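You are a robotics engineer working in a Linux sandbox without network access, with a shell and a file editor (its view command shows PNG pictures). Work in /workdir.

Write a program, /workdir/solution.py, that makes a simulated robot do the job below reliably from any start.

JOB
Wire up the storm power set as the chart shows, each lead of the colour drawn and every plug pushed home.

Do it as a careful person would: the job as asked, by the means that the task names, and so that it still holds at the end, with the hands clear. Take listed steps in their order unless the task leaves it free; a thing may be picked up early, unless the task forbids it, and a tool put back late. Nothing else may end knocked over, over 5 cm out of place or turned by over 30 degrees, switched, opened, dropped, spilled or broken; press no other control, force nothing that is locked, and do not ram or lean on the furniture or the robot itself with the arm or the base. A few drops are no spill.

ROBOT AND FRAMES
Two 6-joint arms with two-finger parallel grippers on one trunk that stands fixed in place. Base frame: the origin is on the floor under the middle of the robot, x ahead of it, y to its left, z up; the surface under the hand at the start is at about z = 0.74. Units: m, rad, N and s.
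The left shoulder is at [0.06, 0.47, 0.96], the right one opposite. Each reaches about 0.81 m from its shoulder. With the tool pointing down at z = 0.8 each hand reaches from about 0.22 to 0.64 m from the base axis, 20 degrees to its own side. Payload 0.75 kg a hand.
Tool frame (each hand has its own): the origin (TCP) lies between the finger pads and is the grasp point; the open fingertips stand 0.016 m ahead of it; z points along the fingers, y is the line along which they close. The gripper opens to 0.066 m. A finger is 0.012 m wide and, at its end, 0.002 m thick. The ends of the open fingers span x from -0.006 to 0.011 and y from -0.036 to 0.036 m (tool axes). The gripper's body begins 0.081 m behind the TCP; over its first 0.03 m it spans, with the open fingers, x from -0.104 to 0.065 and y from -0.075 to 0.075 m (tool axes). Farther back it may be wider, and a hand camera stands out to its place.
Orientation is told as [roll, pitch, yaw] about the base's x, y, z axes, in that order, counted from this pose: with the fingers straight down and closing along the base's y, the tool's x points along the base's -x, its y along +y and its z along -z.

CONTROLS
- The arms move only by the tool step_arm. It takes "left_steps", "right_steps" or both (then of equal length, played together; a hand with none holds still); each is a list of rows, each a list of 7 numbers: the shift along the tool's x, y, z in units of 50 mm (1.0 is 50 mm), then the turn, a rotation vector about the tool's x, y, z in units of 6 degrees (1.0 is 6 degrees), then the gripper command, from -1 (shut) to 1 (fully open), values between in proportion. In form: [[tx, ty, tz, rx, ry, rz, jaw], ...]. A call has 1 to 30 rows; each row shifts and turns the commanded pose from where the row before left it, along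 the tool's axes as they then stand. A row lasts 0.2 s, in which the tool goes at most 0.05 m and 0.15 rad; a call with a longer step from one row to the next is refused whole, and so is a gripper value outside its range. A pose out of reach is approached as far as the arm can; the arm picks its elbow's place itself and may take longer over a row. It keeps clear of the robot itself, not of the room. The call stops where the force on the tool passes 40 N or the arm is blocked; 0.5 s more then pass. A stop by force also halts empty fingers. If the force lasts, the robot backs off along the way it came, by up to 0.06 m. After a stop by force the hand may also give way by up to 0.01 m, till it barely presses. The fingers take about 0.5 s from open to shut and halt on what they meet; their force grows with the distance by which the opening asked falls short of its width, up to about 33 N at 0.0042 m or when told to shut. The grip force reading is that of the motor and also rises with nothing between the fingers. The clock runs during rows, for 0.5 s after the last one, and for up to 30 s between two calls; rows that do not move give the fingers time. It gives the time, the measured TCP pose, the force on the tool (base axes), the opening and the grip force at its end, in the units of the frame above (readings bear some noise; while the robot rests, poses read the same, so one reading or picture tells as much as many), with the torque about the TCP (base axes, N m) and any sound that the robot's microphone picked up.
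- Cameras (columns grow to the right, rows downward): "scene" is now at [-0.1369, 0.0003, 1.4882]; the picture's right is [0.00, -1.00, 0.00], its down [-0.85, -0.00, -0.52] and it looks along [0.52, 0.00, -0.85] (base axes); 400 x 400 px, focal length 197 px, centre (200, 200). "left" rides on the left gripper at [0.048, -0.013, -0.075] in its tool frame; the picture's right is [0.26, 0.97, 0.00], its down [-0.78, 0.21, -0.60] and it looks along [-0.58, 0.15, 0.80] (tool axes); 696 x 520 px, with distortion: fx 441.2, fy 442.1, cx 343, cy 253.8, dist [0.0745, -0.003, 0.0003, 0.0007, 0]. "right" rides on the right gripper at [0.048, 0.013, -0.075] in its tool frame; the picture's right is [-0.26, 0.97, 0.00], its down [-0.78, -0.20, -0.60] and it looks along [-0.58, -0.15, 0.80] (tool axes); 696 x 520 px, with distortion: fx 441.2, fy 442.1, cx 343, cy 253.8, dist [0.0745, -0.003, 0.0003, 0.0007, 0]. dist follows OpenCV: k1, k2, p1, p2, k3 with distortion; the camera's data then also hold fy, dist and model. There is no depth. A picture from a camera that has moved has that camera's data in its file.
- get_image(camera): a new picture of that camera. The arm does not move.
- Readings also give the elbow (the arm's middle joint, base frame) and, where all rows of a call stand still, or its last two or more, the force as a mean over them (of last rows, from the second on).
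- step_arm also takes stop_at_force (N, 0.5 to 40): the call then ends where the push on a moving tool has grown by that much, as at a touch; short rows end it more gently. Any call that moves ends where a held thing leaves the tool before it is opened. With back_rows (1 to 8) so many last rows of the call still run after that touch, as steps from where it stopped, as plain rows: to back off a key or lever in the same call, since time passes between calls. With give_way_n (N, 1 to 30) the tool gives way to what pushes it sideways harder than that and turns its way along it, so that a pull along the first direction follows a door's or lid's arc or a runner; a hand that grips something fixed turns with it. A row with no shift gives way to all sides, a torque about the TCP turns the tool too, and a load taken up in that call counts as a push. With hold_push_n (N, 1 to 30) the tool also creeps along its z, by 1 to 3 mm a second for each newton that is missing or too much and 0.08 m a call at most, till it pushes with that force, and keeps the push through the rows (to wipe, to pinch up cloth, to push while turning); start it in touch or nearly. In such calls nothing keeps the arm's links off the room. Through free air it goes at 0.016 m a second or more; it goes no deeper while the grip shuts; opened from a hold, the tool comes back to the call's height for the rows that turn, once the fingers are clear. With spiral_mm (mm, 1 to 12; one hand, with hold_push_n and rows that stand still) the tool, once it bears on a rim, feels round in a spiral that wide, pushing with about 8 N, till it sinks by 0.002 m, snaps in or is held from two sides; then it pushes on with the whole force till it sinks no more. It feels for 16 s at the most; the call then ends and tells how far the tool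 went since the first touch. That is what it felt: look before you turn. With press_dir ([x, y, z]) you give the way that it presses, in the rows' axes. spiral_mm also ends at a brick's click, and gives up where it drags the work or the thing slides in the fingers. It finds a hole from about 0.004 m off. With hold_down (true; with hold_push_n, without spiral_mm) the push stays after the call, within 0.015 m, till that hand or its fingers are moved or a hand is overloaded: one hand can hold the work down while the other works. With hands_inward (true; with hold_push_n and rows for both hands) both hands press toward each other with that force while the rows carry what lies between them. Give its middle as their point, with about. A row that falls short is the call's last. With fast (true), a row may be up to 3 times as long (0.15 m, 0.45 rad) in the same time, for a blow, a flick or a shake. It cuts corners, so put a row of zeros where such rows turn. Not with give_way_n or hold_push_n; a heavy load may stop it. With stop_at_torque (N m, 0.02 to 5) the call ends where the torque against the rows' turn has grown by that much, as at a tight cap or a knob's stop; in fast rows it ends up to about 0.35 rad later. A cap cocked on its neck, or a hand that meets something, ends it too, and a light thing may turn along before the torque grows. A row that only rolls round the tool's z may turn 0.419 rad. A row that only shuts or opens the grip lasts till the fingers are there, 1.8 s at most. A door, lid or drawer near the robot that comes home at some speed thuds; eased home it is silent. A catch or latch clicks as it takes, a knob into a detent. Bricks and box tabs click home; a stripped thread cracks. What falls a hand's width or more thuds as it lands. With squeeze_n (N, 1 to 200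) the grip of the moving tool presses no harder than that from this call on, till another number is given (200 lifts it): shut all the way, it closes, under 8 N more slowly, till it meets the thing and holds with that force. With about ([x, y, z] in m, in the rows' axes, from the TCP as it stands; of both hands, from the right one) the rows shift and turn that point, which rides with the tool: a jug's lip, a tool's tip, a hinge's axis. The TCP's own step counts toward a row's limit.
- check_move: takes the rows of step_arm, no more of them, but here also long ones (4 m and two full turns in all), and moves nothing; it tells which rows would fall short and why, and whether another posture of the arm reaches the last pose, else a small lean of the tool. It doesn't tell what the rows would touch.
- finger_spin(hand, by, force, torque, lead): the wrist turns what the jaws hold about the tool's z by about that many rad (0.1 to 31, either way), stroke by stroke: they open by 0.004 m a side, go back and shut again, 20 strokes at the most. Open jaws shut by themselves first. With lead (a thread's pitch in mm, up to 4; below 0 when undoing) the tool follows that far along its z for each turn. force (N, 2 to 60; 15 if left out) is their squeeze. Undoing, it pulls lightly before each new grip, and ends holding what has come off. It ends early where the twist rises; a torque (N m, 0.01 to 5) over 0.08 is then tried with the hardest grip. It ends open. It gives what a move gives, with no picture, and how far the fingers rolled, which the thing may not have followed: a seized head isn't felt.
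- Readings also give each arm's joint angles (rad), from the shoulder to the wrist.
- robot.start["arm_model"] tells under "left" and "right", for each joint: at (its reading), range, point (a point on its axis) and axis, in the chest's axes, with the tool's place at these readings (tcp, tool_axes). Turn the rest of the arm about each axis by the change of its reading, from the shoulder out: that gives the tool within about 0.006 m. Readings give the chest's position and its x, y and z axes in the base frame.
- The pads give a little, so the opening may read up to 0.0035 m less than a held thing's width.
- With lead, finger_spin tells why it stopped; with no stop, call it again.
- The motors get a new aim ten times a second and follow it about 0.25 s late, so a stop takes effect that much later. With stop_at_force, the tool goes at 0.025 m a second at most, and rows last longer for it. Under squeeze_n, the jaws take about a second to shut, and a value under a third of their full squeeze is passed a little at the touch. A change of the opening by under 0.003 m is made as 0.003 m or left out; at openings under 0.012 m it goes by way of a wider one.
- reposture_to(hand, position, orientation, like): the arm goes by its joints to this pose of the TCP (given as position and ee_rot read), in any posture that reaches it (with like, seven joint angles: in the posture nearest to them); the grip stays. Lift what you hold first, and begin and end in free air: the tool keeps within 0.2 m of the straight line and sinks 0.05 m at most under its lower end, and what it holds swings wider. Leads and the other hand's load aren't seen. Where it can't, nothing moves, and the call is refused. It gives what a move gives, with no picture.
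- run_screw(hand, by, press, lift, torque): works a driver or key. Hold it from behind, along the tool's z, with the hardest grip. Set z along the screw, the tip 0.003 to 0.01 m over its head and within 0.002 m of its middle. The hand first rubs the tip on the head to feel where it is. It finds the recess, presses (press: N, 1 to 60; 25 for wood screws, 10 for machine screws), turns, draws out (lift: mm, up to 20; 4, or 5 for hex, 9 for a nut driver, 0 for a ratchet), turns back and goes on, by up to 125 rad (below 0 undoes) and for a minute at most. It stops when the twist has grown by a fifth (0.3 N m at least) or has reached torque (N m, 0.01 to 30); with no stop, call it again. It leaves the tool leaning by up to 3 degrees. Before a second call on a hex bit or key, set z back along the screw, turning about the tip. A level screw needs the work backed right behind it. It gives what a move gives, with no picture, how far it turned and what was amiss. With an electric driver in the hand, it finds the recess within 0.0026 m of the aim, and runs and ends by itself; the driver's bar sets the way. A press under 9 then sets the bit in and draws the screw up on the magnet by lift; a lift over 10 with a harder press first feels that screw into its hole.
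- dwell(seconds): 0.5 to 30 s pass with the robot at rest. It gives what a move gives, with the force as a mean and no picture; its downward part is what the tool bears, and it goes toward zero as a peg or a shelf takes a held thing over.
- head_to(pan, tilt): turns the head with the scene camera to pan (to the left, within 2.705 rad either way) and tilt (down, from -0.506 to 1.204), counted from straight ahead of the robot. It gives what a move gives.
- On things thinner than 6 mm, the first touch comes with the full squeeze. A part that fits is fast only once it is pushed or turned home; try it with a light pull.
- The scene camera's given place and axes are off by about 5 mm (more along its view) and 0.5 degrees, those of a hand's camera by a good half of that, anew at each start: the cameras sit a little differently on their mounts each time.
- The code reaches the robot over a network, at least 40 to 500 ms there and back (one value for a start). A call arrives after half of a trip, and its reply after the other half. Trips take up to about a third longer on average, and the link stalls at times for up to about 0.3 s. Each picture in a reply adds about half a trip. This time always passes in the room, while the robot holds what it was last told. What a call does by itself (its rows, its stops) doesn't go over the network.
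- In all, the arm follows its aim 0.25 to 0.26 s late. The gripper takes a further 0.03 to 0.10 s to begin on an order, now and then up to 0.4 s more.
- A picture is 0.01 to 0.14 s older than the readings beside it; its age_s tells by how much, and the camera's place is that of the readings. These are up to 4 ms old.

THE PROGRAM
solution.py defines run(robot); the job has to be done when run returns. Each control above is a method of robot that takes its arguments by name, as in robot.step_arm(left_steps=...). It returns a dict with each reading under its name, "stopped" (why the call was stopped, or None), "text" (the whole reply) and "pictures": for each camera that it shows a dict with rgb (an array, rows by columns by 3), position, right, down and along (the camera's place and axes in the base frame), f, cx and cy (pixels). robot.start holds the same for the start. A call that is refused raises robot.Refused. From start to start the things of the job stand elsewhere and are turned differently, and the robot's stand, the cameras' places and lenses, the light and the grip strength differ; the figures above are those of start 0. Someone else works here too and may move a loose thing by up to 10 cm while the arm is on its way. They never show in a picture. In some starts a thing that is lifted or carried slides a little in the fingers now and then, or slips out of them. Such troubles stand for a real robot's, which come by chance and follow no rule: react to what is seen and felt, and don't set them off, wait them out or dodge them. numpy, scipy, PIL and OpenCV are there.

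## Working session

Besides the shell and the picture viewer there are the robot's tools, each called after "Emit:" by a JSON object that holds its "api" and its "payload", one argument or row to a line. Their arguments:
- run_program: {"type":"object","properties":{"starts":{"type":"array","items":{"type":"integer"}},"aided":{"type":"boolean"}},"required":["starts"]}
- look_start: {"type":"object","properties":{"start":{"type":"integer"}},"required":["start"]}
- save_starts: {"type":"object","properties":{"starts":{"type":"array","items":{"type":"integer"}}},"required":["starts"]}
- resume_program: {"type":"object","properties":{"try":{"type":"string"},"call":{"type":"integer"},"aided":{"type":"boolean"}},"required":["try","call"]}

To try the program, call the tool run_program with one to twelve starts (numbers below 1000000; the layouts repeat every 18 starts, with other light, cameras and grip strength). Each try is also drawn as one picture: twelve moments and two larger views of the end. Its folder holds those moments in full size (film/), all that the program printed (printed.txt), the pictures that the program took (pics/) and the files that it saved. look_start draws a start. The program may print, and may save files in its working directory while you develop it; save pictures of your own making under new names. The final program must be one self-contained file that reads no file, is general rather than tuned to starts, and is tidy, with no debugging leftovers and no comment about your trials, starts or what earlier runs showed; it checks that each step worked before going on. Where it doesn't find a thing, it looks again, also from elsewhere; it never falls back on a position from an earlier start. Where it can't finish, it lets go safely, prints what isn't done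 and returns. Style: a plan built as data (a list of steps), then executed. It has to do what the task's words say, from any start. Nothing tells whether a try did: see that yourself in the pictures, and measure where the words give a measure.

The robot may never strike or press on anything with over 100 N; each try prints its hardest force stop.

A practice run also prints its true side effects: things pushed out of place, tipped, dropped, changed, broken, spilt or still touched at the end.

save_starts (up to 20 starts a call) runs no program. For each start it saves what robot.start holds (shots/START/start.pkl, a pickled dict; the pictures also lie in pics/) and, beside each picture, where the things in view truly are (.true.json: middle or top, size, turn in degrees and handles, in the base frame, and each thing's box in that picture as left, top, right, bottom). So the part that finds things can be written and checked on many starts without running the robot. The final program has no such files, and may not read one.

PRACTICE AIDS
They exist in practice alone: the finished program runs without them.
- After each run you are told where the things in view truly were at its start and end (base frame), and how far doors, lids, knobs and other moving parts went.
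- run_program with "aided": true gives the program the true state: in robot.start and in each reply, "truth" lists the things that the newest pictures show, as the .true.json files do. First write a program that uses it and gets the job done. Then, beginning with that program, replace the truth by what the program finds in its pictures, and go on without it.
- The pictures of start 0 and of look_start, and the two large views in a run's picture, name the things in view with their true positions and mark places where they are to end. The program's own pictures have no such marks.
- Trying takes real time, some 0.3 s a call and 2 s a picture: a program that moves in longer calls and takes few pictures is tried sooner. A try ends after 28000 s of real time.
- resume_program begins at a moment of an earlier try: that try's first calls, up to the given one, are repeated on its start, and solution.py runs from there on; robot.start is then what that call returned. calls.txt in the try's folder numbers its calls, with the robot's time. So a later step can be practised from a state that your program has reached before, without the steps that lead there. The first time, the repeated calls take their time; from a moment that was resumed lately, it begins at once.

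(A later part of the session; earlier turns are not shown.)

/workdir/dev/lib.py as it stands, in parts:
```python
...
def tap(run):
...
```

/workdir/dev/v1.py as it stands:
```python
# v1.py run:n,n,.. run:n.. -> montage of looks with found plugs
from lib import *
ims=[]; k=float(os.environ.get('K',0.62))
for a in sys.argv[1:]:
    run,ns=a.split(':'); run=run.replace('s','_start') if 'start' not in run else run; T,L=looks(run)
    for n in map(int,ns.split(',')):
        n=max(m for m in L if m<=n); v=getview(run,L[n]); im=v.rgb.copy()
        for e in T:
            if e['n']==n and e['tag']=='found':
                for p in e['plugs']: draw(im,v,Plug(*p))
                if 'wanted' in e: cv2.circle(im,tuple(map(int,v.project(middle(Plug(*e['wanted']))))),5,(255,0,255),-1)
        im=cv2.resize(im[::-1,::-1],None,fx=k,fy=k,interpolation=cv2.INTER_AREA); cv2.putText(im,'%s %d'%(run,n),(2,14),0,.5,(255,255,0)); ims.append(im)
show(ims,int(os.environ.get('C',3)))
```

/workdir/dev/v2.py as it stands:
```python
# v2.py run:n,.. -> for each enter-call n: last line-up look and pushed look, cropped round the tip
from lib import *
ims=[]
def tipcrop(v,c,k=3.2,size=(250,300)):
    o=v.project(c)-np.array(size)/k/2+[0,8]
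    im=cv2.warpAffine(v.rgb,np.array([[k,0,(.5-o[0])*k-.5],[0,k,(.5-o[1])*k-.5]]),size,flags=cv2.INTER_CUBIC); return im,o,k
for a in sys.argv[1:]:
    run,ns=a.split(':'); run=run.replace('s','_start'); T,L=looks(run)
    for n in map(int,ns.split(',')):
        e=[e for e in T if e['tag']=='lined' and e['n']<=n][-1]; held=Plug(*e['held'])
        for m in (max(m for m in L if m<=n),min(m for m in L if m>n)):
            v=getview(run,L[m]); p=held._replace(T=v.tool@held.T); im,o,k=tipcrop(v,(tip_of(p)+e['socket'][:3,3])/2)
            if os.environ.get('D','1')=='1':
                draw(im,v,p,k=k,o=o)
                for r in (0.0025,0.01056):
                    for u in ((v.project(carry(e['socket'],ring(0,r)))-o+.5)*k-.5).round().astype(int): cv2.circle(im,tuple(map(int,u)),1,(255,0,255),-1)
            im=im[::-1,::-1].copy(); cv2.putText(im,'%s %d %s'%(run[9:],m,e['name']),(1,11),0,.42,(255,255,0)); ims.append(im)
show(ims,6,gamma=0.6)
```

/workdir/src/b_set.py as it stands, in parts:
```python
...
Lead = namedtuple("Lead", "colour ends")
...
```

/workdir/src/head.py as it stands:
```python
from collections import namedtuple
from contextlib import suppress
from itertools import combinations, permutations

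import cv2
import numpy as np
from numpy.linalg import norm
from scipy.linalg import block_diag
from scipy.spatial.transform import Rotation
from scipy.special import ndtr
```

View /workdir/v/a.png

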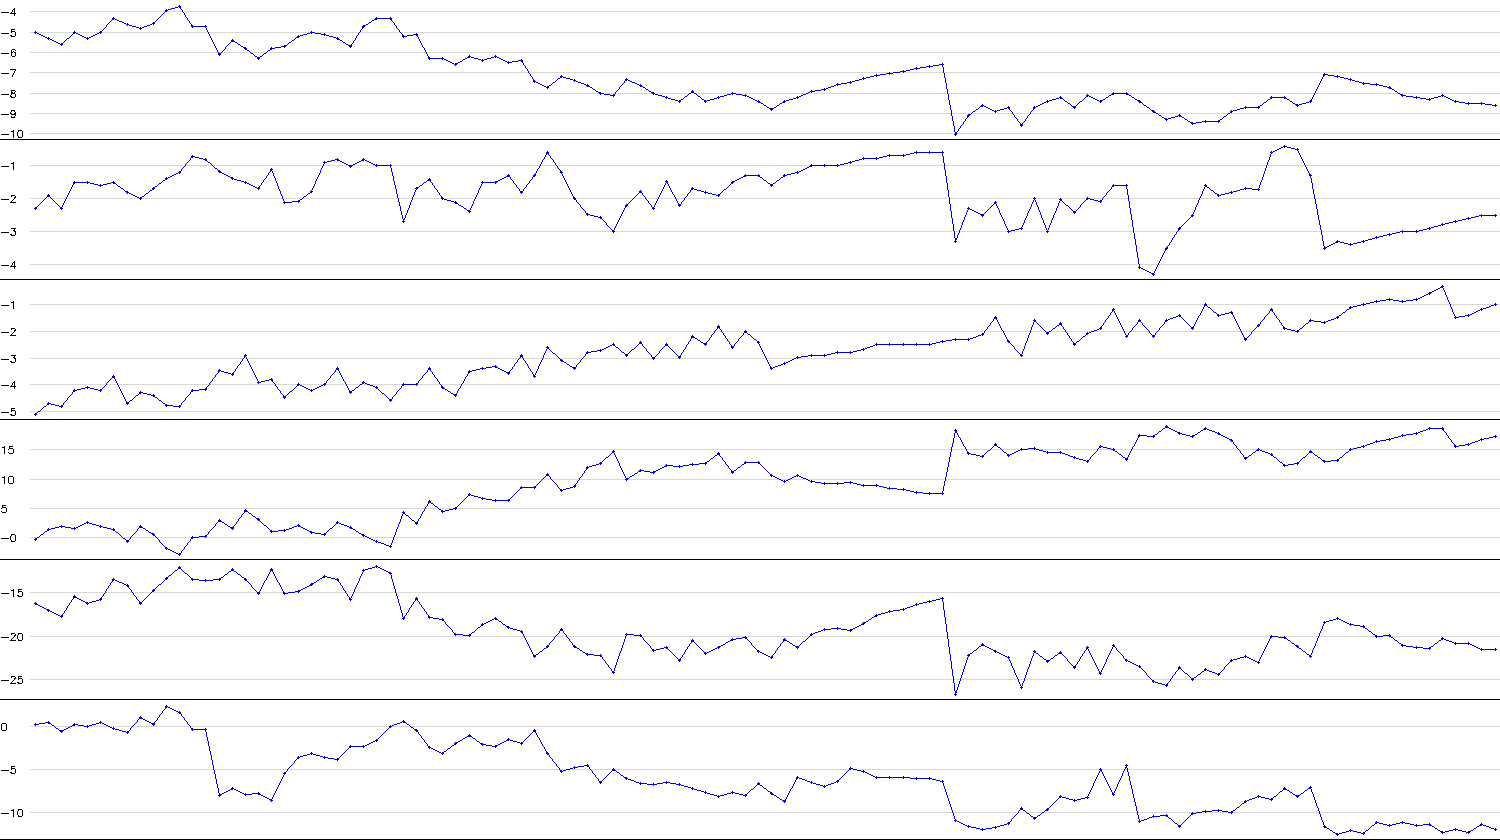

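```bash
cd /workdir/dev; p(){ echo "-- $1"; awk -F'[][]' -v a=$2 -v b=$3 '($2>=a && $2<=b)' ../runs/024_start$1/log.txt | grep "push\|enter\|HEARD\|held" | cut -c1-120; }; p 0 142 152;  p 16 595 605; p 10 263 273;  p 16 650 660; p 10 410 420; p 3 156 165; rm -f ../v/a.png; python3 v2.py 024s0:144 024s8:141 024s16:597,652 024s10:265,412,515 024s3:410 024s16:305
```

```text
-- 0
[142]   held 0.73 [ 1.42  0.31 -0.1 ] [ 1.17 -0.72  0.7 ] w 11.9
[144]   enter [ 4.01  0.58 -0.3 ] [-6.7  4.   2.5] False
[145]   push 8 [ 7.8   0.57 -0.3 ] [0.27 0.31 0.22] [-12.77   3.46   1.89] False
[146]   push 15 [ 8.33  0.97 -0.04] [0.23 0.22 0.37] [-14.01   0.21   1.02] False
[147]   push 21 [ 8.94  1.04 -0.27] [ 0.37  0.33 -0.19] [-20.35   1.89   1.86] False
[148]   push 26 [9.51 1.39 0.26] [0.27 0.2  0.16] [-25.09   2.14   2.37] False
[149]   push 31 [10.06  1.43  0.55] [ 0.38  0.09 -0.07] [-28.67   1.76   2.93] False
-- 16
[595]   held 0.78 [0.11 0.47 0.41] [ 0.72 -0.77  0.65] w 12.0
[597]   enter [ 3.53 -0.3  -0.64] [-5.5 -1.3  1.1] False
[598]   push 8 [ 6.12 -0.33 -0.51] [-0.21  0.26  0.22] [-10.66  -1.58   1.71] False
[599]   push 15 [ 7.7  -0.52 -0.43] [0.07 0.01 0.02] [-11.74  -0.4    0.15] False
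[600]   push 21 [ 8.16 -0.48 -0.43] [-0.16  0.15  0.31] [-15.67   0.58  -0.46] False
[601]   push 26 [ 8.88 -0.17 -0.48] [0.02 0.09 0.27] [-18.1   0.5  -1.7] False
[602]   push 31 [ 9.9  -0.31 -0.09] [ 0.25 -0.02  0.15] [-15.84   1.61  -5.68] False
-- 10
[263]   held 0.70 [ 0.72 -0.05  0.08] [-0.35 -0.33  2.34] w 12.0
[265]   enter [5.08 0.01 0.68] [-8.  -6.1  1.8] False
[266]   push 8 [10.25  0.42  0.64] [-0.17  0.47  0.31] [-13.31  -3.4   -1.02] False
[267]   push 15 [10.92  0.18  0.64] [ 0.22  0.63 -0.14] [-19.64  -2.76   0.93] False
[268]   push 21 [11.42  0.35  0.44] [ 0.17  0.63 -0.16] [-23.13  -3.22  -0.11] False
[269]   push 26 [12.45  0.83  0.63] [ 0.23  0.52 -0.19] [-24.3    0.17  -1.37] False
[270]   push 31 [12.88  0.83  0.82] [ 0.23  0.42 -0.19] [-29.51  -1.39  -2.09] False
-- 16
[650]   held 0.65 [-0.25 -0.27 -0.89] [-2.12  0.48 -1.77] w 12.0
[652]   enter [ 5.47 -0.8  -0.55] [-8.5 -0.7  2.2] False
[653]   push 8 [11.08 -0.96 -0.73] [-0.11  0.5   0.01] [-15.22   0.11   1.52] False
[654]   push 15 [12.01 -0.97 -0.54] [-0.04  0.39 -0.14] [-19.7   -0.27   0.99] False
[655]   push 21 [12.51 -0.99 -0.53] [ 0.09  0.38 -0.03] [-21.81  -1.4   -0.37] False
[656]   push 26 [12.98 -1.39 -0.69] [-0.18  0.43 -0.12] [-23.67  -0.9   -2.96] False
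[657]   push 31 [13.74 -1.26 -0.74] [0.07 0.27 0.01] [-26.15  -1.71  -3.18] False
-- 10
[410]   held 0.69 [-2.52  0.26 -0.94] [0.85 2.41 1.85] w 15.0
[412]   enter [ 4.22 -2.69  0.03] [-5.3 -4.9  2.6] False
[413]   push 8 [ 8.97 -1.94  1.46] [ 0.33 -0.28 -0.54] [-8.49 -3.53  1.54] False
[414]   push 15 [12.23 -0.68  3.08] [ 0.27 -0.44 -0.63] [-13.2   -3.69   0.88] False
[415]   push 21 [14.8  -0.61  3.52] [ 0.76 -0.64 -0.73] [-12.76   2.5    0.96] False
[416]   push 26 [14.91 -0.63  3.45] [ 0.66 -0.68 -0.61] [-17.06   3.2    0.95] False
[417]   push 31 [15.11 -1.14  3.58] [ 0.66 -0.58 -0.79] [-24.1   -0.22   0.79] False
-- 3
[156]   held 0.83 [ 0.64 -0.13  0.05] [-1.6  -1.97  0.18] w 14.9
[158]   enter [ 3.74 -0.7  -1.13] [-7.6 -9.5  0.5] False
[159]   push 8 [ 6.13 -1.65 -1.34] [-0.27  0.18 -0.11] [-10.07  -4.11   0.14] False
[160]   push 15 [ 7.23 -1.37 -1.23] [-0.26  0.17  0.07] [-15.52  -3.35  -0.71] False
[161]   push 21 [ 9.19 -1.45 -1.34] [ 0.02  0.   -0.02] [-16.45   1.64  -1.64] False
[162]   push 26 [ 9.7  -1.45 -1.33] [0.06 0.   0.11] [-22.32  -0.74  -2.96] False
[163]   push 31 [13.26 -1.82 -0.5 ] [ 0.03 -0.68  0.26] [-17.83   4.37  -5.81] True
```

View /workdir/v/a.png

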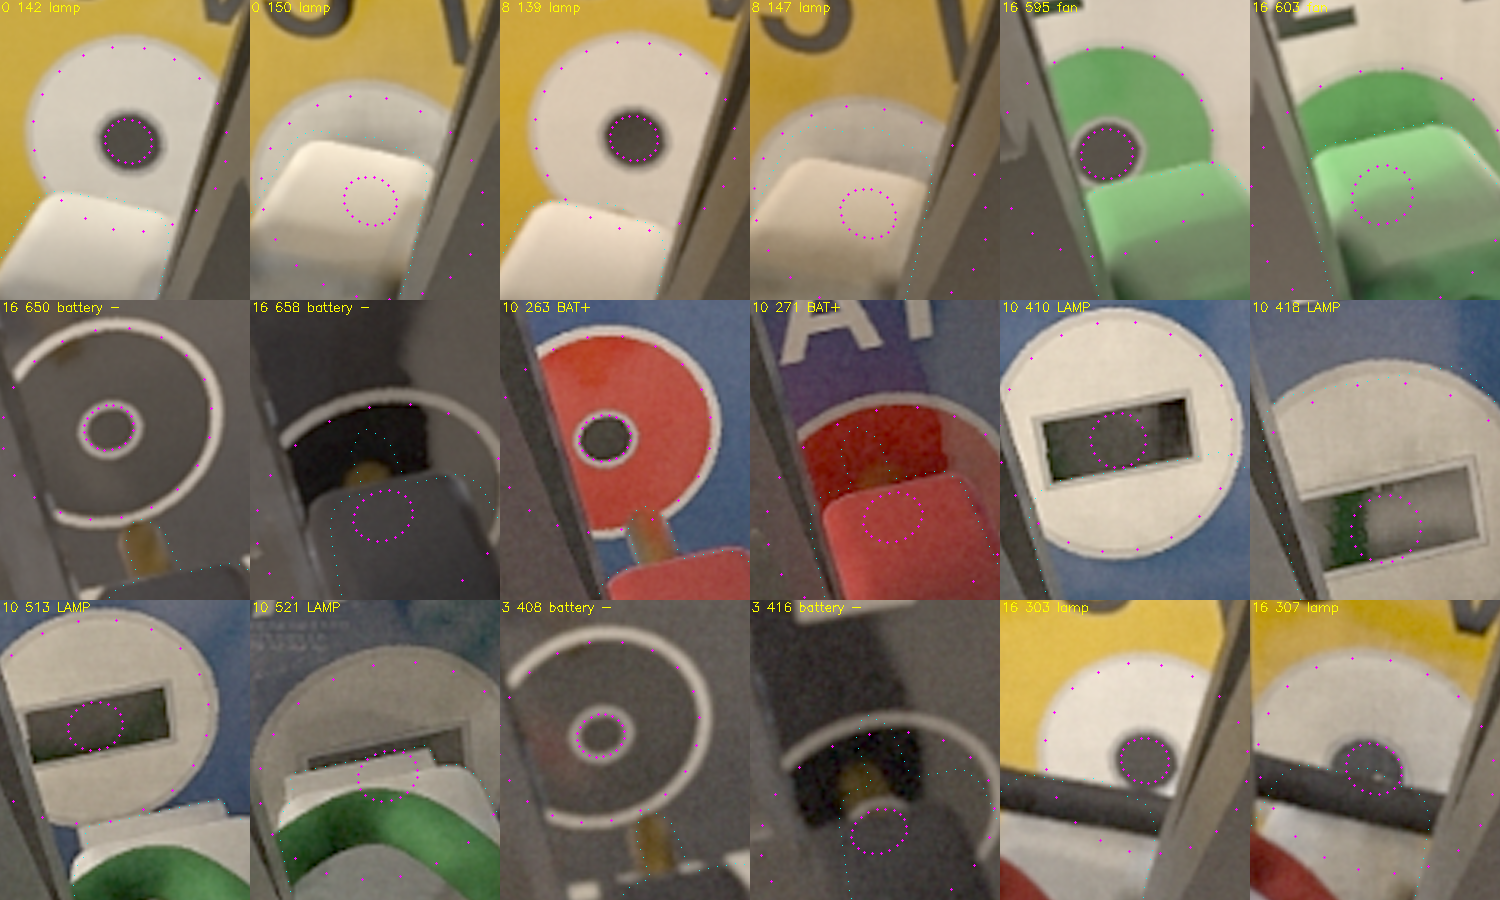

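```bash
cd /workdir/dev; cat > lg.sh <<'E'
#!/bin/bash
# lg.sh run start from to
awk -F'[][]' -v a=${3:-0} -v b=${4:-99999} '($2>=a && $2<=b)' /workdir/runs/$1_start$2/log.txt | grep -v "^\[[0-9]*\]   \(at\|held\|socket\|push\|enter\|for\)\|\] down \[\|=====" | sed 's/array(//g; s/Lead(colour=//; s/  */ /g' | cut -c1-${W:-130}
E
chmod +x lg.sh; ./lg.sh 024 16 96 340; echo; ./lg.sh 024 8 865 1000 | head -50
```

```text
[104] seated solar - ('0.50', [-0.98, 0.92, 6.22]), [ 6., -5., 1.]))
[104] ##### connect ['red', ends=('SUN+', 'solar +'))] 214.5
[104] choose [('0.95 0.0', 'banana', [-193., 179.]), 'solar +'), ('0.96 0.3', 'banana', [-240., 157.]), 'SUN+')]
[106] near left [0.35 0. 0. ] banana 0.80 moved 16 turn 0.03 [-176.62 182.18 -33.97] -61.0
[108] near left [0.35 0. 0. ] banana 0.87 moved 3 turn 0.00 [-177.82 183.82 -31.72] -60.0
[112] width 2.5 []
[113] TROUBLE the fingers didn't close on the red plug alone
[115] choose [('0.96 0.1', 'banana', [-240., 157.]), 'solar +')]
[117] near left [0.35 0. 0. ] banana 0.82 moved 19 turn 0.25 [-223.67 147.77 -31.92] -48.0
[119] near left [0.35 0. 0. ] banana 0.93 moved 1 turn 0.01 [-223.41 147.72 -31.09] -48.0
[123] TROUBLE the left arm stopped: stopped in row 1 (left hand): the arm was blocked (hand on something outside); the commanded p
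[127] choose [('0.93 0.0', 'banana', [-223., 148.]), 'solar +')]
[129] TROUBLE the red plug isn't where it was
[131] search ('SUN+', 'solar +') 0 0 ['0.56', '0.55']
[133] search ('SUN+', 'solar +') 0 0.15 ['0.95', '0.56']
[133] choose [('0.95 0.0', 'banana', [-154., 345.]), 'solar +')]
[135] near left [0.35 0. 0. ] banana 0.93 moved 4 turn 0.01 [-157.54 343.78 -31.85] 27.0
[139] width 12.0 ['banana']
[156] seated solar + ('0.50', [-0.87, 1.1 , -0.09]), [-2., -0., 0.]))
[158] search ('SUN+', 'solar +') 0 0 ['0.60']
[160] search ('SUN+', 'solar +') 0 0.15 ['0.60']
[162] search ('SUN+', 'solar +') 0 -0.15 ['0.60']
[164] search ('SUN+', 'solar +') 0 0.3 ['0.60']
[167] search ('SUN+', 'solar +') 0 -0.3 ['0.60']
[170] search ('SUN+', 'solar +') 0.7 0 ['0.60']
[170] choose [('0.60 0.2', 'banana', [-207., 432.]), 'SUN+')]
[172] TROUBLE the red plug isn't where it was
[174] search ('SUN+', 'solar +') 0 0 ['0.57']
[176] search ('SUN+', 'solar +') 0 0.15 ['0.57']
[178] search ('SUN+', 'solar +') 0 -0.15 ['0.57']
[180] search ('SUN+', 'solar +') 0 0.3 ['0.57']
[183] search ('SUN+', 'solar +') 0 -0.3 ['0.57']
[186] search ('SUN+', 'solar +') 0.7 0 ['0.57']
[186] choose [('0.57 0.5', 'banana', [-202., 582.]), 'SUN+')]
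[188] TROUBLE the red plug isn't where it was
[190] search ('SUN+', 'solar +') 0 0 ['0.57']
[192] search ('SUN+', 'solar +') 0 0.15 ['0.57']
[194] search ('SUN+', 'solar +') 0 -0.15 ['0.57']
[196] search ('SUN+', 'solar +') 0 0.3 ['0.57']
[199] search ('SUN+', 'solar +') 0 -0.3 ['0.57']
[202] search ('SUN+', 'solar +') 0.7 0 ['0.57']
[202] choose [('0.57 0.5', 'banana', [-282., 459.]), 'SUN+')]
[204] TROUBLE the red plug isn't where it was
[206] search ('SUN+', 'solar +') 0 0 ['0.56']
[208] search ('SUN+', 'solar +') 0 0.15 ['0.56']
[210] search ('SUN+', 'solar +') 0 -0.15 ['0.56']
[212] search ('SUN+', 'solar +') 0 0.3 ['0.56']
[215] search ('SUN+', 'solar +') 0 -0.3 ['0.56']
[218] search ('SUN+', 'solar +') 0.7 0 ['0.56']
[218] choose [('0.56 0.6', 'banana', [-280., 236.]), 'SUN+')]
[221] TROUBLE the red plug isn't where it was
[224] search ('SUN+', 'solar +') 0 0 ['0.56']
[226] search ('SUN+', 'solar +') 0 0.15 ['0.56']
[228] search ('SUN+', 'solar +') 0 -0.15 ['0.56']
[230] search ('SUN+', 'solar +') 0 0.3 ['0.56']
[233] search ('SUN+', 'solar +') 0 -0.3 ['0.56']
[236] search ('SUN+', 'solar +') 0.7 0 ['0.56']
[236] choose [('0.56 0.2', 'banana', [-198., 293.]), 'SUN+')]
[238] TROUBLE the red plug isn't where it was
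[240] search ('SUN+', 'solar +') 0 0 ['0.56']
[242] search ('SUN+', 'solar +') 0 0.15 ['0.56']
[244] search ('SUN+', 'solar +') 0 -0.15 ['0.56']
[246] search ('SUN+', 'solar +') 0 0.3 ['0.56']
[249] search ('SUN+', 'solar +') 0 -0.3 ['0.56']
[252] search ('SUN+', 'solar +') 0.7 0 ['0.56']
[252] choose [('0.56 0.2', 'banana', [-204., 390.]), 'SUN+')]
[254] TROUBLE the red plug isn't where it was
[256] search ('SUN+', 'solar +') 0 0 ['0.55']
[258] search ('SUN+', 'solar +') 0 0.15 ['0.55']
[260] search ('SUN+', 'solar +') 0 -0.15 ['0.55']
[262] search ('SUN+', 'solar +') 0 0.3 ['0.55']
[265] search ('SUN+', 'solar +') 0 -0.3 ['0.55']
[268] search ('SUN+', 'solar +') 0.7 0 ['0.55']
[268] choose [('0.55 0.2', 'banana', [-200., 243.]), 'SUN+')]
[270] TROUBLE the red plug isn't where it was
[270] FAILED the red plug isn't where it was
[270] ##### connect ['white', ends=('LAMP', 'lamp'))] 597.9
[270] choose [('0.88 0.5', 'usb', [-66., -15.]), 'LAMP'), ('0.90 0.3', 'usb', [-113., -4.]), 'LAMP')]
[273] near right [0.2 0.1 0. ] barrel 0.89 moved 2 turn 0.06 [-64.37 -14.77 -33.55] -102.0
[273] direct 2.94 relay 2.50
[275] near right [0. 0. 0.] barrel 0.85 moved 0 turn 0.00 [-64.3 -14.69 -33.71] -102.0
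[279] width 12.0 ['barrel']
[280] lay down [-190. 80. -33.5] -102.0 (0.0, 0, 0.0)
[289] near left [0.57 0. 0. ] barrel 0.92 moved 18 turn 0.74 [-206.79 74.02 -30.79] -144.0
[291] near left [0.57 0. 0. ] barrel 0.76 moved 2 turn 0.01 [-206.8 75.45 -31.72] -145.0
[295] width 12.0 ['barrel']
[307] MISSED lamp
[321] seated lamp ('0.75', [-3.19, 0.27, 1.96]), [-2., -0., 1.]))
[321] choose [('0.93 0.3', 'usb', [-110., -2.]), 'LAMP')]
[322] TROUBLE the left arm stopped: stopped in row 8 (left hand): the force on the tool passed its limit at 42 N (the readings are
[323] HEARD thud
[323] choose [('0.93 0.3', 'usb', [-110., -2.]), 'LAMP')]
[327] TROUBLE the white plug isn't where it was
[329] search ('LAMP', 'lamp') 0 0 []
[332] search ('LAMP', 'lamp') 0 0.15 ['0.84']
[332] choose [('0.84 4.0', 'usb', [-78., 155.]), 'LAMP')]
[332] direct inf relay 3.53
[335] near right [0.6 0. 3.14] usb 0.81 moved 3 turn 0.00 [-79.87 156.31 -33.29] -118.0
[339] width 14.9 ['usb']
[340] lay down [-190. -80. -33.5] -118.0 (0.6, 0, 3.141592653589793)

[868] seated SUN+ ('0.70', [0.33, 0.36, 0.04]), [-3., -3., 1.]))
[868] ##### connect ['black', ends=('BAT-', 'battery -'))] 1207.8
[868] choose [('0.92 0.2', 'banana', [-166., -235.]), 'battery -'), ('0.91 0.2', 'banana', [-215., -236.]), 'BAT-')]
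[871] TROUBLE the black plug isn't where it was
[871] choose [('0.91 0.3', 'banana', [-215., -236.]), 'battery -')]
[873] TROUBLE the black plug isn't where it was
[873] choose [('0.62 0.9', 'banana', [-164., 196.]), 'battery -'), ('0.55 4.0', 'banana', [-322., 433.]), 'BAT-')]
[875] TROUBLE the black plug isn't where it was
[877] search ('BAT-', 'battery -') 0 0 ['0.55']
[879] search ('BAT-', 'battery -') 0 0.15 ['0.55']
[881] search ('BAT-', 'battery -') 0 -0.15 ['0.55']
[884] search ('BAT-', 'battery -') 0 0.3 ['0.55']
[887] search ('BAT-', 'battery -') 0 -0.3 ['0.55']
[889] search ('BAT-', 'battery -') 0.7 0 ['0.55']
[889] choose [('0.55 4.0', 'banana', [-322., 433.]), 'battery -')]
[889] direct inf relay inf
[889] TROUBLE the black plug lies out of reach
[891] search ('BAT-', 'battery -') 0 0 ['0.48']
[893] search ('BAT-', 'battery -') 0 0.15 ['0.48']
[895] search ('BAT-', 'battery -') 0 -0.15 ['0.56', '0.48']
[898] search ('BAT-', 'battery -') 0 0.3 ['0.58', '0.56']
[901] search ('BAT-', 'battery -') 0 -0.3 ['0.58', '0.56']
[903] search ('BAT-', 'battery -') 0.7 0 ['0.58', '0.56']
[903] choose [('0.58 4.0', 'banana', [ 48., 334.]), 'battery -'), ('0.56 1.4', 'banana', [-210., -292.]), 'BAT-')]
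[903] direct inf relay inf
[903] TROUBLE the black plug lies out of reach
[905] search ('BAT-', 'battery -') 0 0 ['0.56', '0.51']
[907] search ('BAT-', 'battery -') 0 0.15 ['0.56', '0.51']
[909] search ('BAT-', 'battery -') 0 -0.15 ['0.56', '0.51']
[912] search ('BAT-', 'battery -') 0 0.3 ['0.59', '0.58']
[915] search ('BAT-', 'battery -') 0 -0.3 ['0.59', '0.58']
[917] search ('BAT-', 'battery -') 0.7 0 ['0.59', '0.58']
[917] choose [('0.58 4.0', 'banana', [ 15., 319.]), 'battery -'), ('0.59 4.0', 'banana', [-291., 269.]), 'BAT-')]
[917] direct inf relay inf
[917] TROUBLE the black plug lies out of reach
[919] search ('BAT-', 'battery -') 0 0 ['0.59', '0.56']
[921] search ('BAT-', 'battery -') 0 0.15 ['0.59', '0.56']
[923] search ('BAT-', 'battery -') 0 -0.15 ['0.59', '0.56']
[926] search ('BAT-', 'battery -') 0 0.3 ['0.59', '0.56']
[929] search ('BAT-', 'battery -') 0 -0.3 ['0.59', '0.56']
[931] search ('BAT-', 'battery -') 0.7 0 ['0.59', '0.56']
[931] choose [('0.56 1.7', 'banana', [-210., -292.]), 'battery -'), ('0.59 4.0', 'banana', [-291., 269.]), 'BAT-')]
[933] TROUBLE the black plug isn't where it was
[935] search ('BAT-', 'battery -') 0 0 ['0.59', '0.51']
[937] search ('BAT-', 'battery -') 0 0.15 ['0.59', '0.51']
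[939] search ('BAT-', 'battery -') 0 -0.15 ['0.59', '0.51']
[942] search ('BAT-', 'battery -') 0 0.3 ['0.59', '0.55']
[945] search ('BAT-', 'battery -') 0 -0.3 ['0.59', '0.55']
[947] search ('BAT-', 'battery -') 0.7 0 ['0.59', '0.55']
[947] choose [('0.59 4.0', 'banana', [-291., 269.]), 'battery -'), ('0.55 4.0', 'banana', [-323., 220.]), 'BAT-')]
```

```bash
cd /workdir/dev; rm -f ../v/a.png; K=0.55 C=4 python3 v1.py 024s16:108,113,119,129,133,158,160,164,321,327 024s8:871,873; python3 - <<'E'
from lib import *
T=tap('024_start16')
for e in T:
    if e['tag']=='call' and e['n'] in (108,109,110,111,112,119,120,121,122,123,124,129,133,158,321,322,323,327):
        r=e['reply']; print(e['n'],e['m'],r.get('left_position'),r.get('left_contact_force'),[(t['name'][:7],np.round(t['centre'],3).tolist()) for t in r.get('truth',[]) if t['name'].startswith('red' if e['n']<300 else 'white') and t['centre'][1]>-0.15] if e['m']=='get_image' else r['stopped'])
E
```

```text
108 get_image None None [('red lea', [0.273, 0.183, 0.74]), ('red plu', [0.369, 0.082, 0.746]), ('red plu', [0.323, 0.051, 0.746])]
109 step_arm [0.3628, 0.0945, 0.7958] [-3.3, 3.0, 1.7] None
110 step_arm [0.3662, 0.09, 0.7792] [-2.7, 3.6, 2.5] None
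111 step_arm [0.3683, 0.0863, 0.7669] [-3.2, 6.2, 6.0] None
112 step_arm [0.3699, 0.0838, 0.7676] [-1.4, 1.8, 2.7] None
119 get_image None None [('red lea', [0.253, 0.157, 0.75]), ('red plu', [0.363, 0.126, 0.809]), ('red plu', [0.324, 0.047, 0.746])]
120 step_arm [0.3358, 0.0741, 0.7937] [17.9, 23.2, 2.1] None
121 step_arm [0.3385, 0.0657, 0.778] [17.6, 23.7, 5.8] None
122 step_arm [0.3409, 0.0625, 0.7671] [15.8, 24.8, 5.8] None
123 step_arm [0.3602, 0.0756, 0.7671] [3.3, 5.9, 1.2] stopped in row 1 (left hand): the arm was blocked (hand on something outside); the commanded pose is now the measured one
124 step_arm [0.3554, 0.0717, 0.7673] [-1.4, 2.3, 0.5] None
129 get_image None None [('red lea', [0.244, 0.207, 0.78]), ('red plu', [0.335, 0.099, 0.811])]
133 get_image None None [('red lea', [0.247, 0.186, 0.808]), ('red plu', [0.271, 0.26, 0.906]), ('red plu', [0.391, 0.247, 0.746])]
158 get_image None None [('red lea', [0.331, 0.262, 0.804]), ('red plu', [0.268, 0.304, 0.913]), ('red plu', [0.534, 0.305, 0.78])]
321 get_image None None [('white l', [0.519, 0.165, 0.758]), ('white p', [0.53, 0.115, 0.779]), ('white p', [0.46, 0.054, 0.748])]
322 step_arm [0.4508, 0.2383, 0.9123] [-1.7, -8.0, -7.1] stopped in row 8 (left hand): the force on the tool passed its limit at 42 N (the readings are from after the stop); the commanded pose is now the measured one
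323 step_arm [0.4388, 0.2677, 0.9182] [-4.7, 0.7, -0.4] stopped in row 4 (left hand): the force on the tool passed its limit at 43 N (the readings are from after the stop); the commanded pose is now the measured one
327 get_image None None [('white l', [0.526, 0.163, 0.749]), ('white p', [0.53, 0.115, 0.779])]
```

View /workdir/v/a.png

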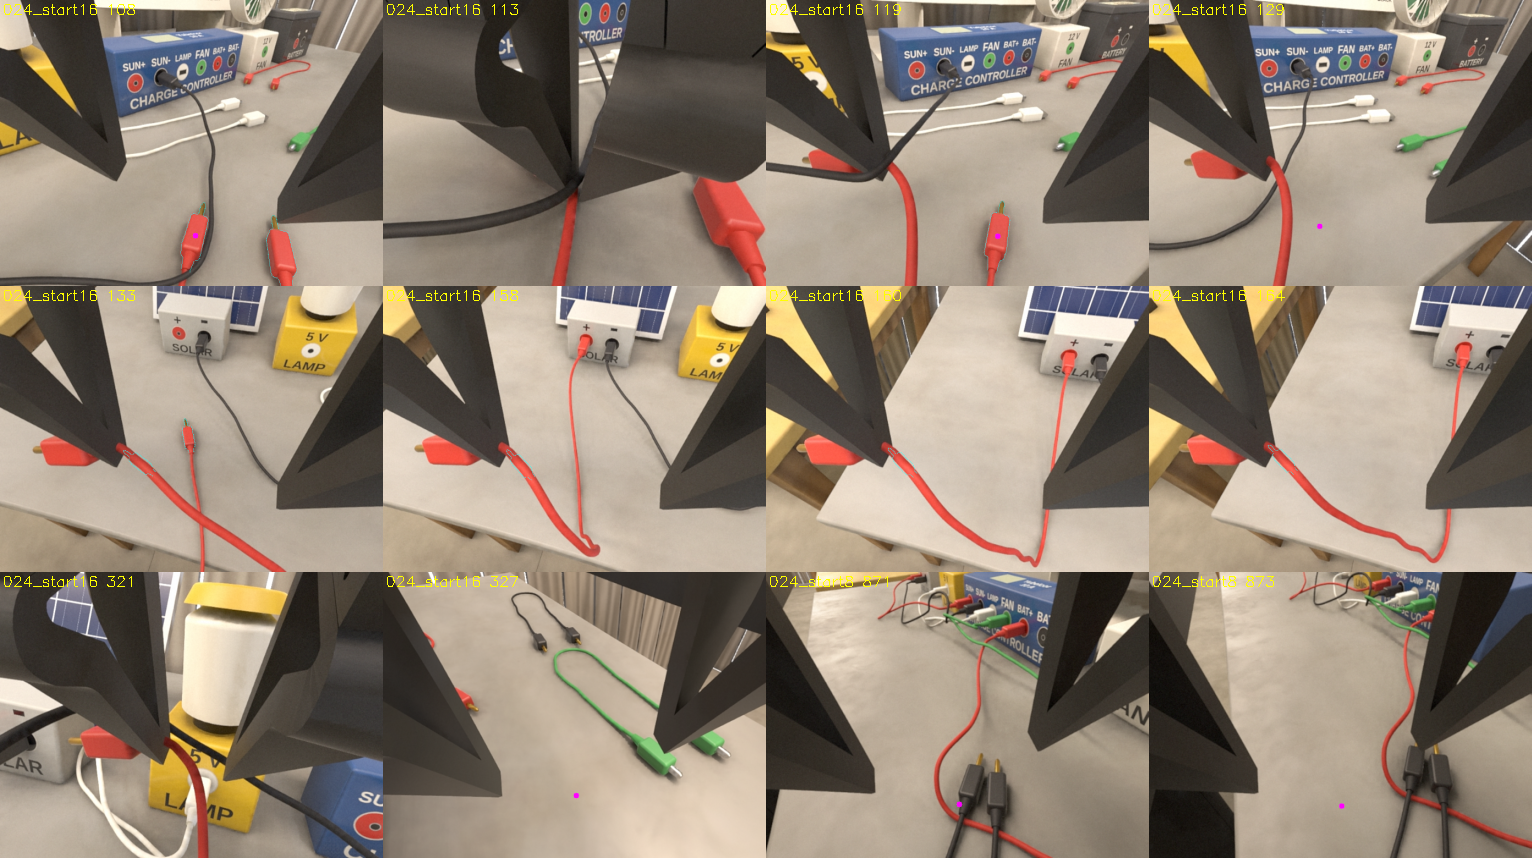

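```bash
cd /workdir/dev; for s in 0 10 12; do echo "--- $s"; ./lg.sh 024 $s | grep -v "search\|seated\|MISSED\|choose\|inspect\|width 1[12].[0-9] \['\|near .* moved [0-9] \|force on the tool" | cut -c1-110 | head -48; done
```

```text
--- 0
[0] ##### find_devices [] 0.0
[4] ##### calibrate ['left'] 4.2
[14] ##### survey ['left'] 23.5
[22] ##### calibrate ['right'] 50.3
[33] ##### survey ['right'] 76.1
[41] ##### connect ['black', ends=('SUN-', 'solar -'))] 105.9
[83] TROUBLE the black plug isn't where it was
[108] ##### connect ['white', ends=('LAMP', 'lamp'))] 218.7
[108] direct inf relay 3.16
[111] direct inf relay 2.44
[119] lay down [-150. -40. -33.5] -69.0 (0.2, 0, 0.0)
[128] near left [0.57 0. 0. ] barrel 0.85 moved 19 turn 0.23 [-140.34 -56.02 -33.46] -82.0
[167] direct 3.30 relay 3.16
[170] TROUBLE the white plug isn't where it was
[170] direct inf relay 3.16
[172] TROUBLE the white plug isn't where it was
[181] width 14.7 ['usb']
[198] ##### connect ['red', ends=('BAT+', 'battery +'))] 374.3
[198] direct 3.34 relay 3.39
[207] width 0.0 []
[208] TROUBLE the fingers didn't close on the red plug alone
[242] lay down [-110. -360. -33.5] 0.0 (0.12, 0, 0.0)
[252] near right [0.27 0. 0. ] banana 0.87 moved 34 turn 0.63 [-114.27 -326.69 -32.05] 36.0
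[281] TROUBLE out of the right arm's reach
[282] lay down [-110. -80. -33.5] 1.0 (0.27, 0, 0.0)
[311] lay down [-110. -80. -33.5] 0.0 (0.35, 0, 0.0)
[375] TROUBLE out of the right arm's reach
[376] lay down [-110. -80. -33.5] 0.0 (0.35, 0, 0.0)
[418] lay down [-110. -280. -33.5] -0.0 (0.5, 0, 0.0)
[458] lay down [-110. -320. -33.5] 0.0 (0.35, 0, 0.0)
[512] lay down [-110. -320. -33.5] 0.0 (0.35, 0, 0.0)
[526] width 0.0 []
[527] TROUBLE the fingers didn't close on the red plug alone
[529] FAILED the fingers didn't close on the red plug alone
[529] ##### connect ['green', ends=('FAN', 'fan'))] 849.0
[531] TROUBLE the green plug isn't where it was
[533] TROUBLE the green plug isn't where it was
[538] near left [0.35 0. 0. ] barrel 0.71 moved 47 turn 0.09 [-160.8 158.45 -32.76] 128.0
[544] width 0.0 []
[545] TROUBLE the fingers didn't close on the green plug alone
[551] direct inf relay 2.89
[558] lay down [-190. -80. -33.5] 126.0 (0.2, 0, 3.141592653589793)
[567] near right [0.64 0. 0. ] barrel 0.89 moved 25 turn 0.83 [-213.67 -86.73 -31.35] 173.0
[632] ##### connect ['red', ends=('SUN+', 'solar +'))] 1039.3
[635] near left [0.27 0. 0. ] banana 0.88 moved 21 turn 0.12 [-164.17 246.16 -33.04] -62.0
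[657] lay down [-110. 320. -33.5] 1.0 (0.27, 0, 0.0)
[749] ##### connect ['black', ends=('BAT-', 'battery -'))] 1201.2
[772] lay down [-110. -400. -33.5] -28.0 (0.35, 0, 0.0)
--- 10
[0] ##### find_devices [] 0.0
[4] ##### calibrate ['left'] 4.5
[14] ##### survey ['left'] 23.2
[20] ##### calibrate ['right'] 43.2
[31] ##### survey ['right'] 68.7
[39] ##### connect ['black', ends=('SUN-', 'solar -'))] 95.5
[88] ##### connect ['red', ends=('BAT+', 'battery +'))] 170.1
[111] lay down [-110. -320. -33.5] -29.0 (0.35, 0, 0.0)
[153] lay down [-110. -400. -33.5] 29.0 (0.27, 0, 0.0)
[163] near right [0.27 0. 0. ] banana 0.96 moved 89 turn 0.74 [ -74.2 -401.87 -32.75] 14.0
[217] lay down [-110. -320. -33.5] 0.0 (0.2, 0, 0.0)
[227] near right [0.27 0. 0. ] banana 0.67 moved 89 turn 0.24 [ -85.17 -314.78 -33.34] 15.0
[310] ##### connect ['green', ends=('FAN', 'fan'))] 463.1
[337] TROUBLE the green plug isn't where it was
[364] ##### connect ['white', ends=('LAMP', 'lamp'))] 560.9
[366] near right [0.35 0. 0. ] barrel 0.91 moved 93 turn 0.98 [-67.01 -19.03 -34.02] -35.0
[394] TROUBLE the white plug isn't where it was
[402] width 15.0 ['usb']
[405] HEARD pop
[489] TROUBLE the plug doesn't go into LAMP
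[489] lay down [-110. -0. -33.5] 1.0 (0.35, 0, 0.0)
[504] width 15.0 ['usb']
[537] ##### connect ['red', ends=('SUN+', 'solar +'))] 816.8
[540] near left [0.35 0. 0. ] banana 0.95 moved 12 turn 0.26 [-195.75 235.46 -32.52] -116.0
[598] ##### connect ['black', ends=('BAT-', 'battery -'))] 904.8
[601] near right [0.27 0.1 0. ] banana 0.74 moved 95 turn 0.64 [-165.42 -182.06 -29.02] 135.0
[651] lay down [-110. -440. -33.5] 28.0 (0.27, 0, 0.0)
[661] TROUBLE the black plug isn't where it was
[663] TROUBLE the black plug isn't where it was
[663] direct inf relay 5.04
[666] TROUBLE the black plug isn't where it was
[669] TROUBLE the black plug isn't where it was
[669] direct inf relay inf
[669] TROUBLE the black plug lies out of reach
[734] ##### use ['right'] 1131.4
--- 12
[0] ##### find_devices [] 0.0
[4] ##### calibrate ['left'] 4.6
[14] ##### survey ['left'] 26.4
[20] ##### calibrate ['right'] 47.3
[31] ##### survey ['right'] 74.2
[39] ##### connect ['black', ends=('SUN-', 'solar -'))] 106.2
[66] near left [0.35 0. 0. ] banana 0.75 moved 16 turn 0.07 [-132.37 233.84 -33.4 ] -59.0
[102] TROUBLE out of the left arm's reach
[102] lay down [-110. 80. -33.5] 5.0 (0.35, 0, 0.0)
[149] ##### connect ['red', ends=('SUN+', 'solar +'))] 289.3
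[152] near left [0.35 0. 0. ] banana 0.80 moved 20 turn 0.09 [-222.31 190.28 -33.54] -72.0
[240] TROUBLE out of the left arm's reach
[240] lay down [-110. 120. -33.5] 3.0 (0.35, 0, 0.0)
[248] near left [0.43 0. 0. ] banana 0.71 moved 18 turn 0.53 [-94.94 113.24 -40.6 ] -28.0
[250] near left [0.43 0. 0. ] banana 0.94 moved 14 turn 0.04 [-105.6 112.57 -32.06] -25.0
[272] TROUBLE out of the left arm's reach
[273] lay down [-110. 120. -33.5] 1.0 (0.43, 0, 0.0)
[315] lay down [-110. 80. -33.5] 1.0 (0.43, 0, 0.0)
[325] near left [0.43 0. 0. ] banana 0.92 moved 10 turn 0.39 [-100.74 79.09 -30.48] -22.0
[367] TROUBLE out of the left arm's reach
[368] lay down [-110. 120. -33.5] 1.0 (0.43, 0, 0.0)
[396] lay down [-110. 80. -33.5] 1.0 (0.43, 0, 0.0)
[441] lay down [-110. 120. -33.5] 1.0 (0.43, 0, 0.0)
[490] ##### connect ['white', ends=('LAMP', 'lamp'))] 832.1
[493] near right [0.35 0. 0. ] usb 0.82 moved 22 turn 0.03 [-113.07 -100.74 -34. ] -77.0
[499] width 15.1 ['usb']
[518] direct inf relay 2.88
[520] TROUBLE the white plug isn't where it was
[522] direct inf relay 2.80
[529] lay down [-110. 80. -33.5] -64.0 (-0.2, 0, 0.0)
[538] near left [0.57 0. 0. ] usb 0.70 moved 38 turn 0.13 [-81.89 56.83 -43.72] -57.0
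[540] near left [0.57 0. 0. ] barrel 0.84 moved 20 turn 0.01 [-90.4 69.78 -31.58] -57.0
[562] ##### connect ['red', ends=('BAT+', 'battery +'))] 966.3
[604] lay down [-110. -360. -33.5] 29.0 (0.35, 0, 0.0)
[614] near right [0.35 0. 0. ] banana 0.93 moved 15 turn 0.46 [-104.52 -346.16 -30.97] 55.0
[656] lay down [-110. -360. -33.5] 29.0 (0.35, 0, 0.0)
[666] TROUBLE the red plug isn't where it was
[726] lay down [-110. -40. -33.5] 1.0 (0.35, 0, 0.0)
[733] HEARD thud, thud
[736] near right [0.35 0. 0. ] banana 0.94 moved 30 turn 0.62 [-133.06 -59.88 -32.94] 37.0
[782] lay down [-110. -240. -33.5] 1.0 (0.35, 0, 0.0)
[836] lay down [-110. -240. -33.5] 1.0 (0.35, 0, 0.0)
[891] lay down [-110. -440. -33.5] -1.0 (0.27, 0, 0.0)
[901] near right [0.35 0. 0. ] banana 0.80 moved 32 turn 0.13 [ -86.95 -350.41 -32.32] 12.0
[934] lay down [-110. -360. -33.5] 0.0 (0.27, 0, 0.0)
[944] near right [0.35 0. 0. ] banana 0.94 moved 13 turn 0.02 [-110.84 -440.72 -31.98] -26.0
[994] lay down [-110. -240. -33.5] 1.0 (0.35, 0, 0.0)
[1004] near right [0.27 0. 0. ] banana 0.93 moved 53 turn 0.04 [ -57.14 -355.86 -31.72] -2.0
```

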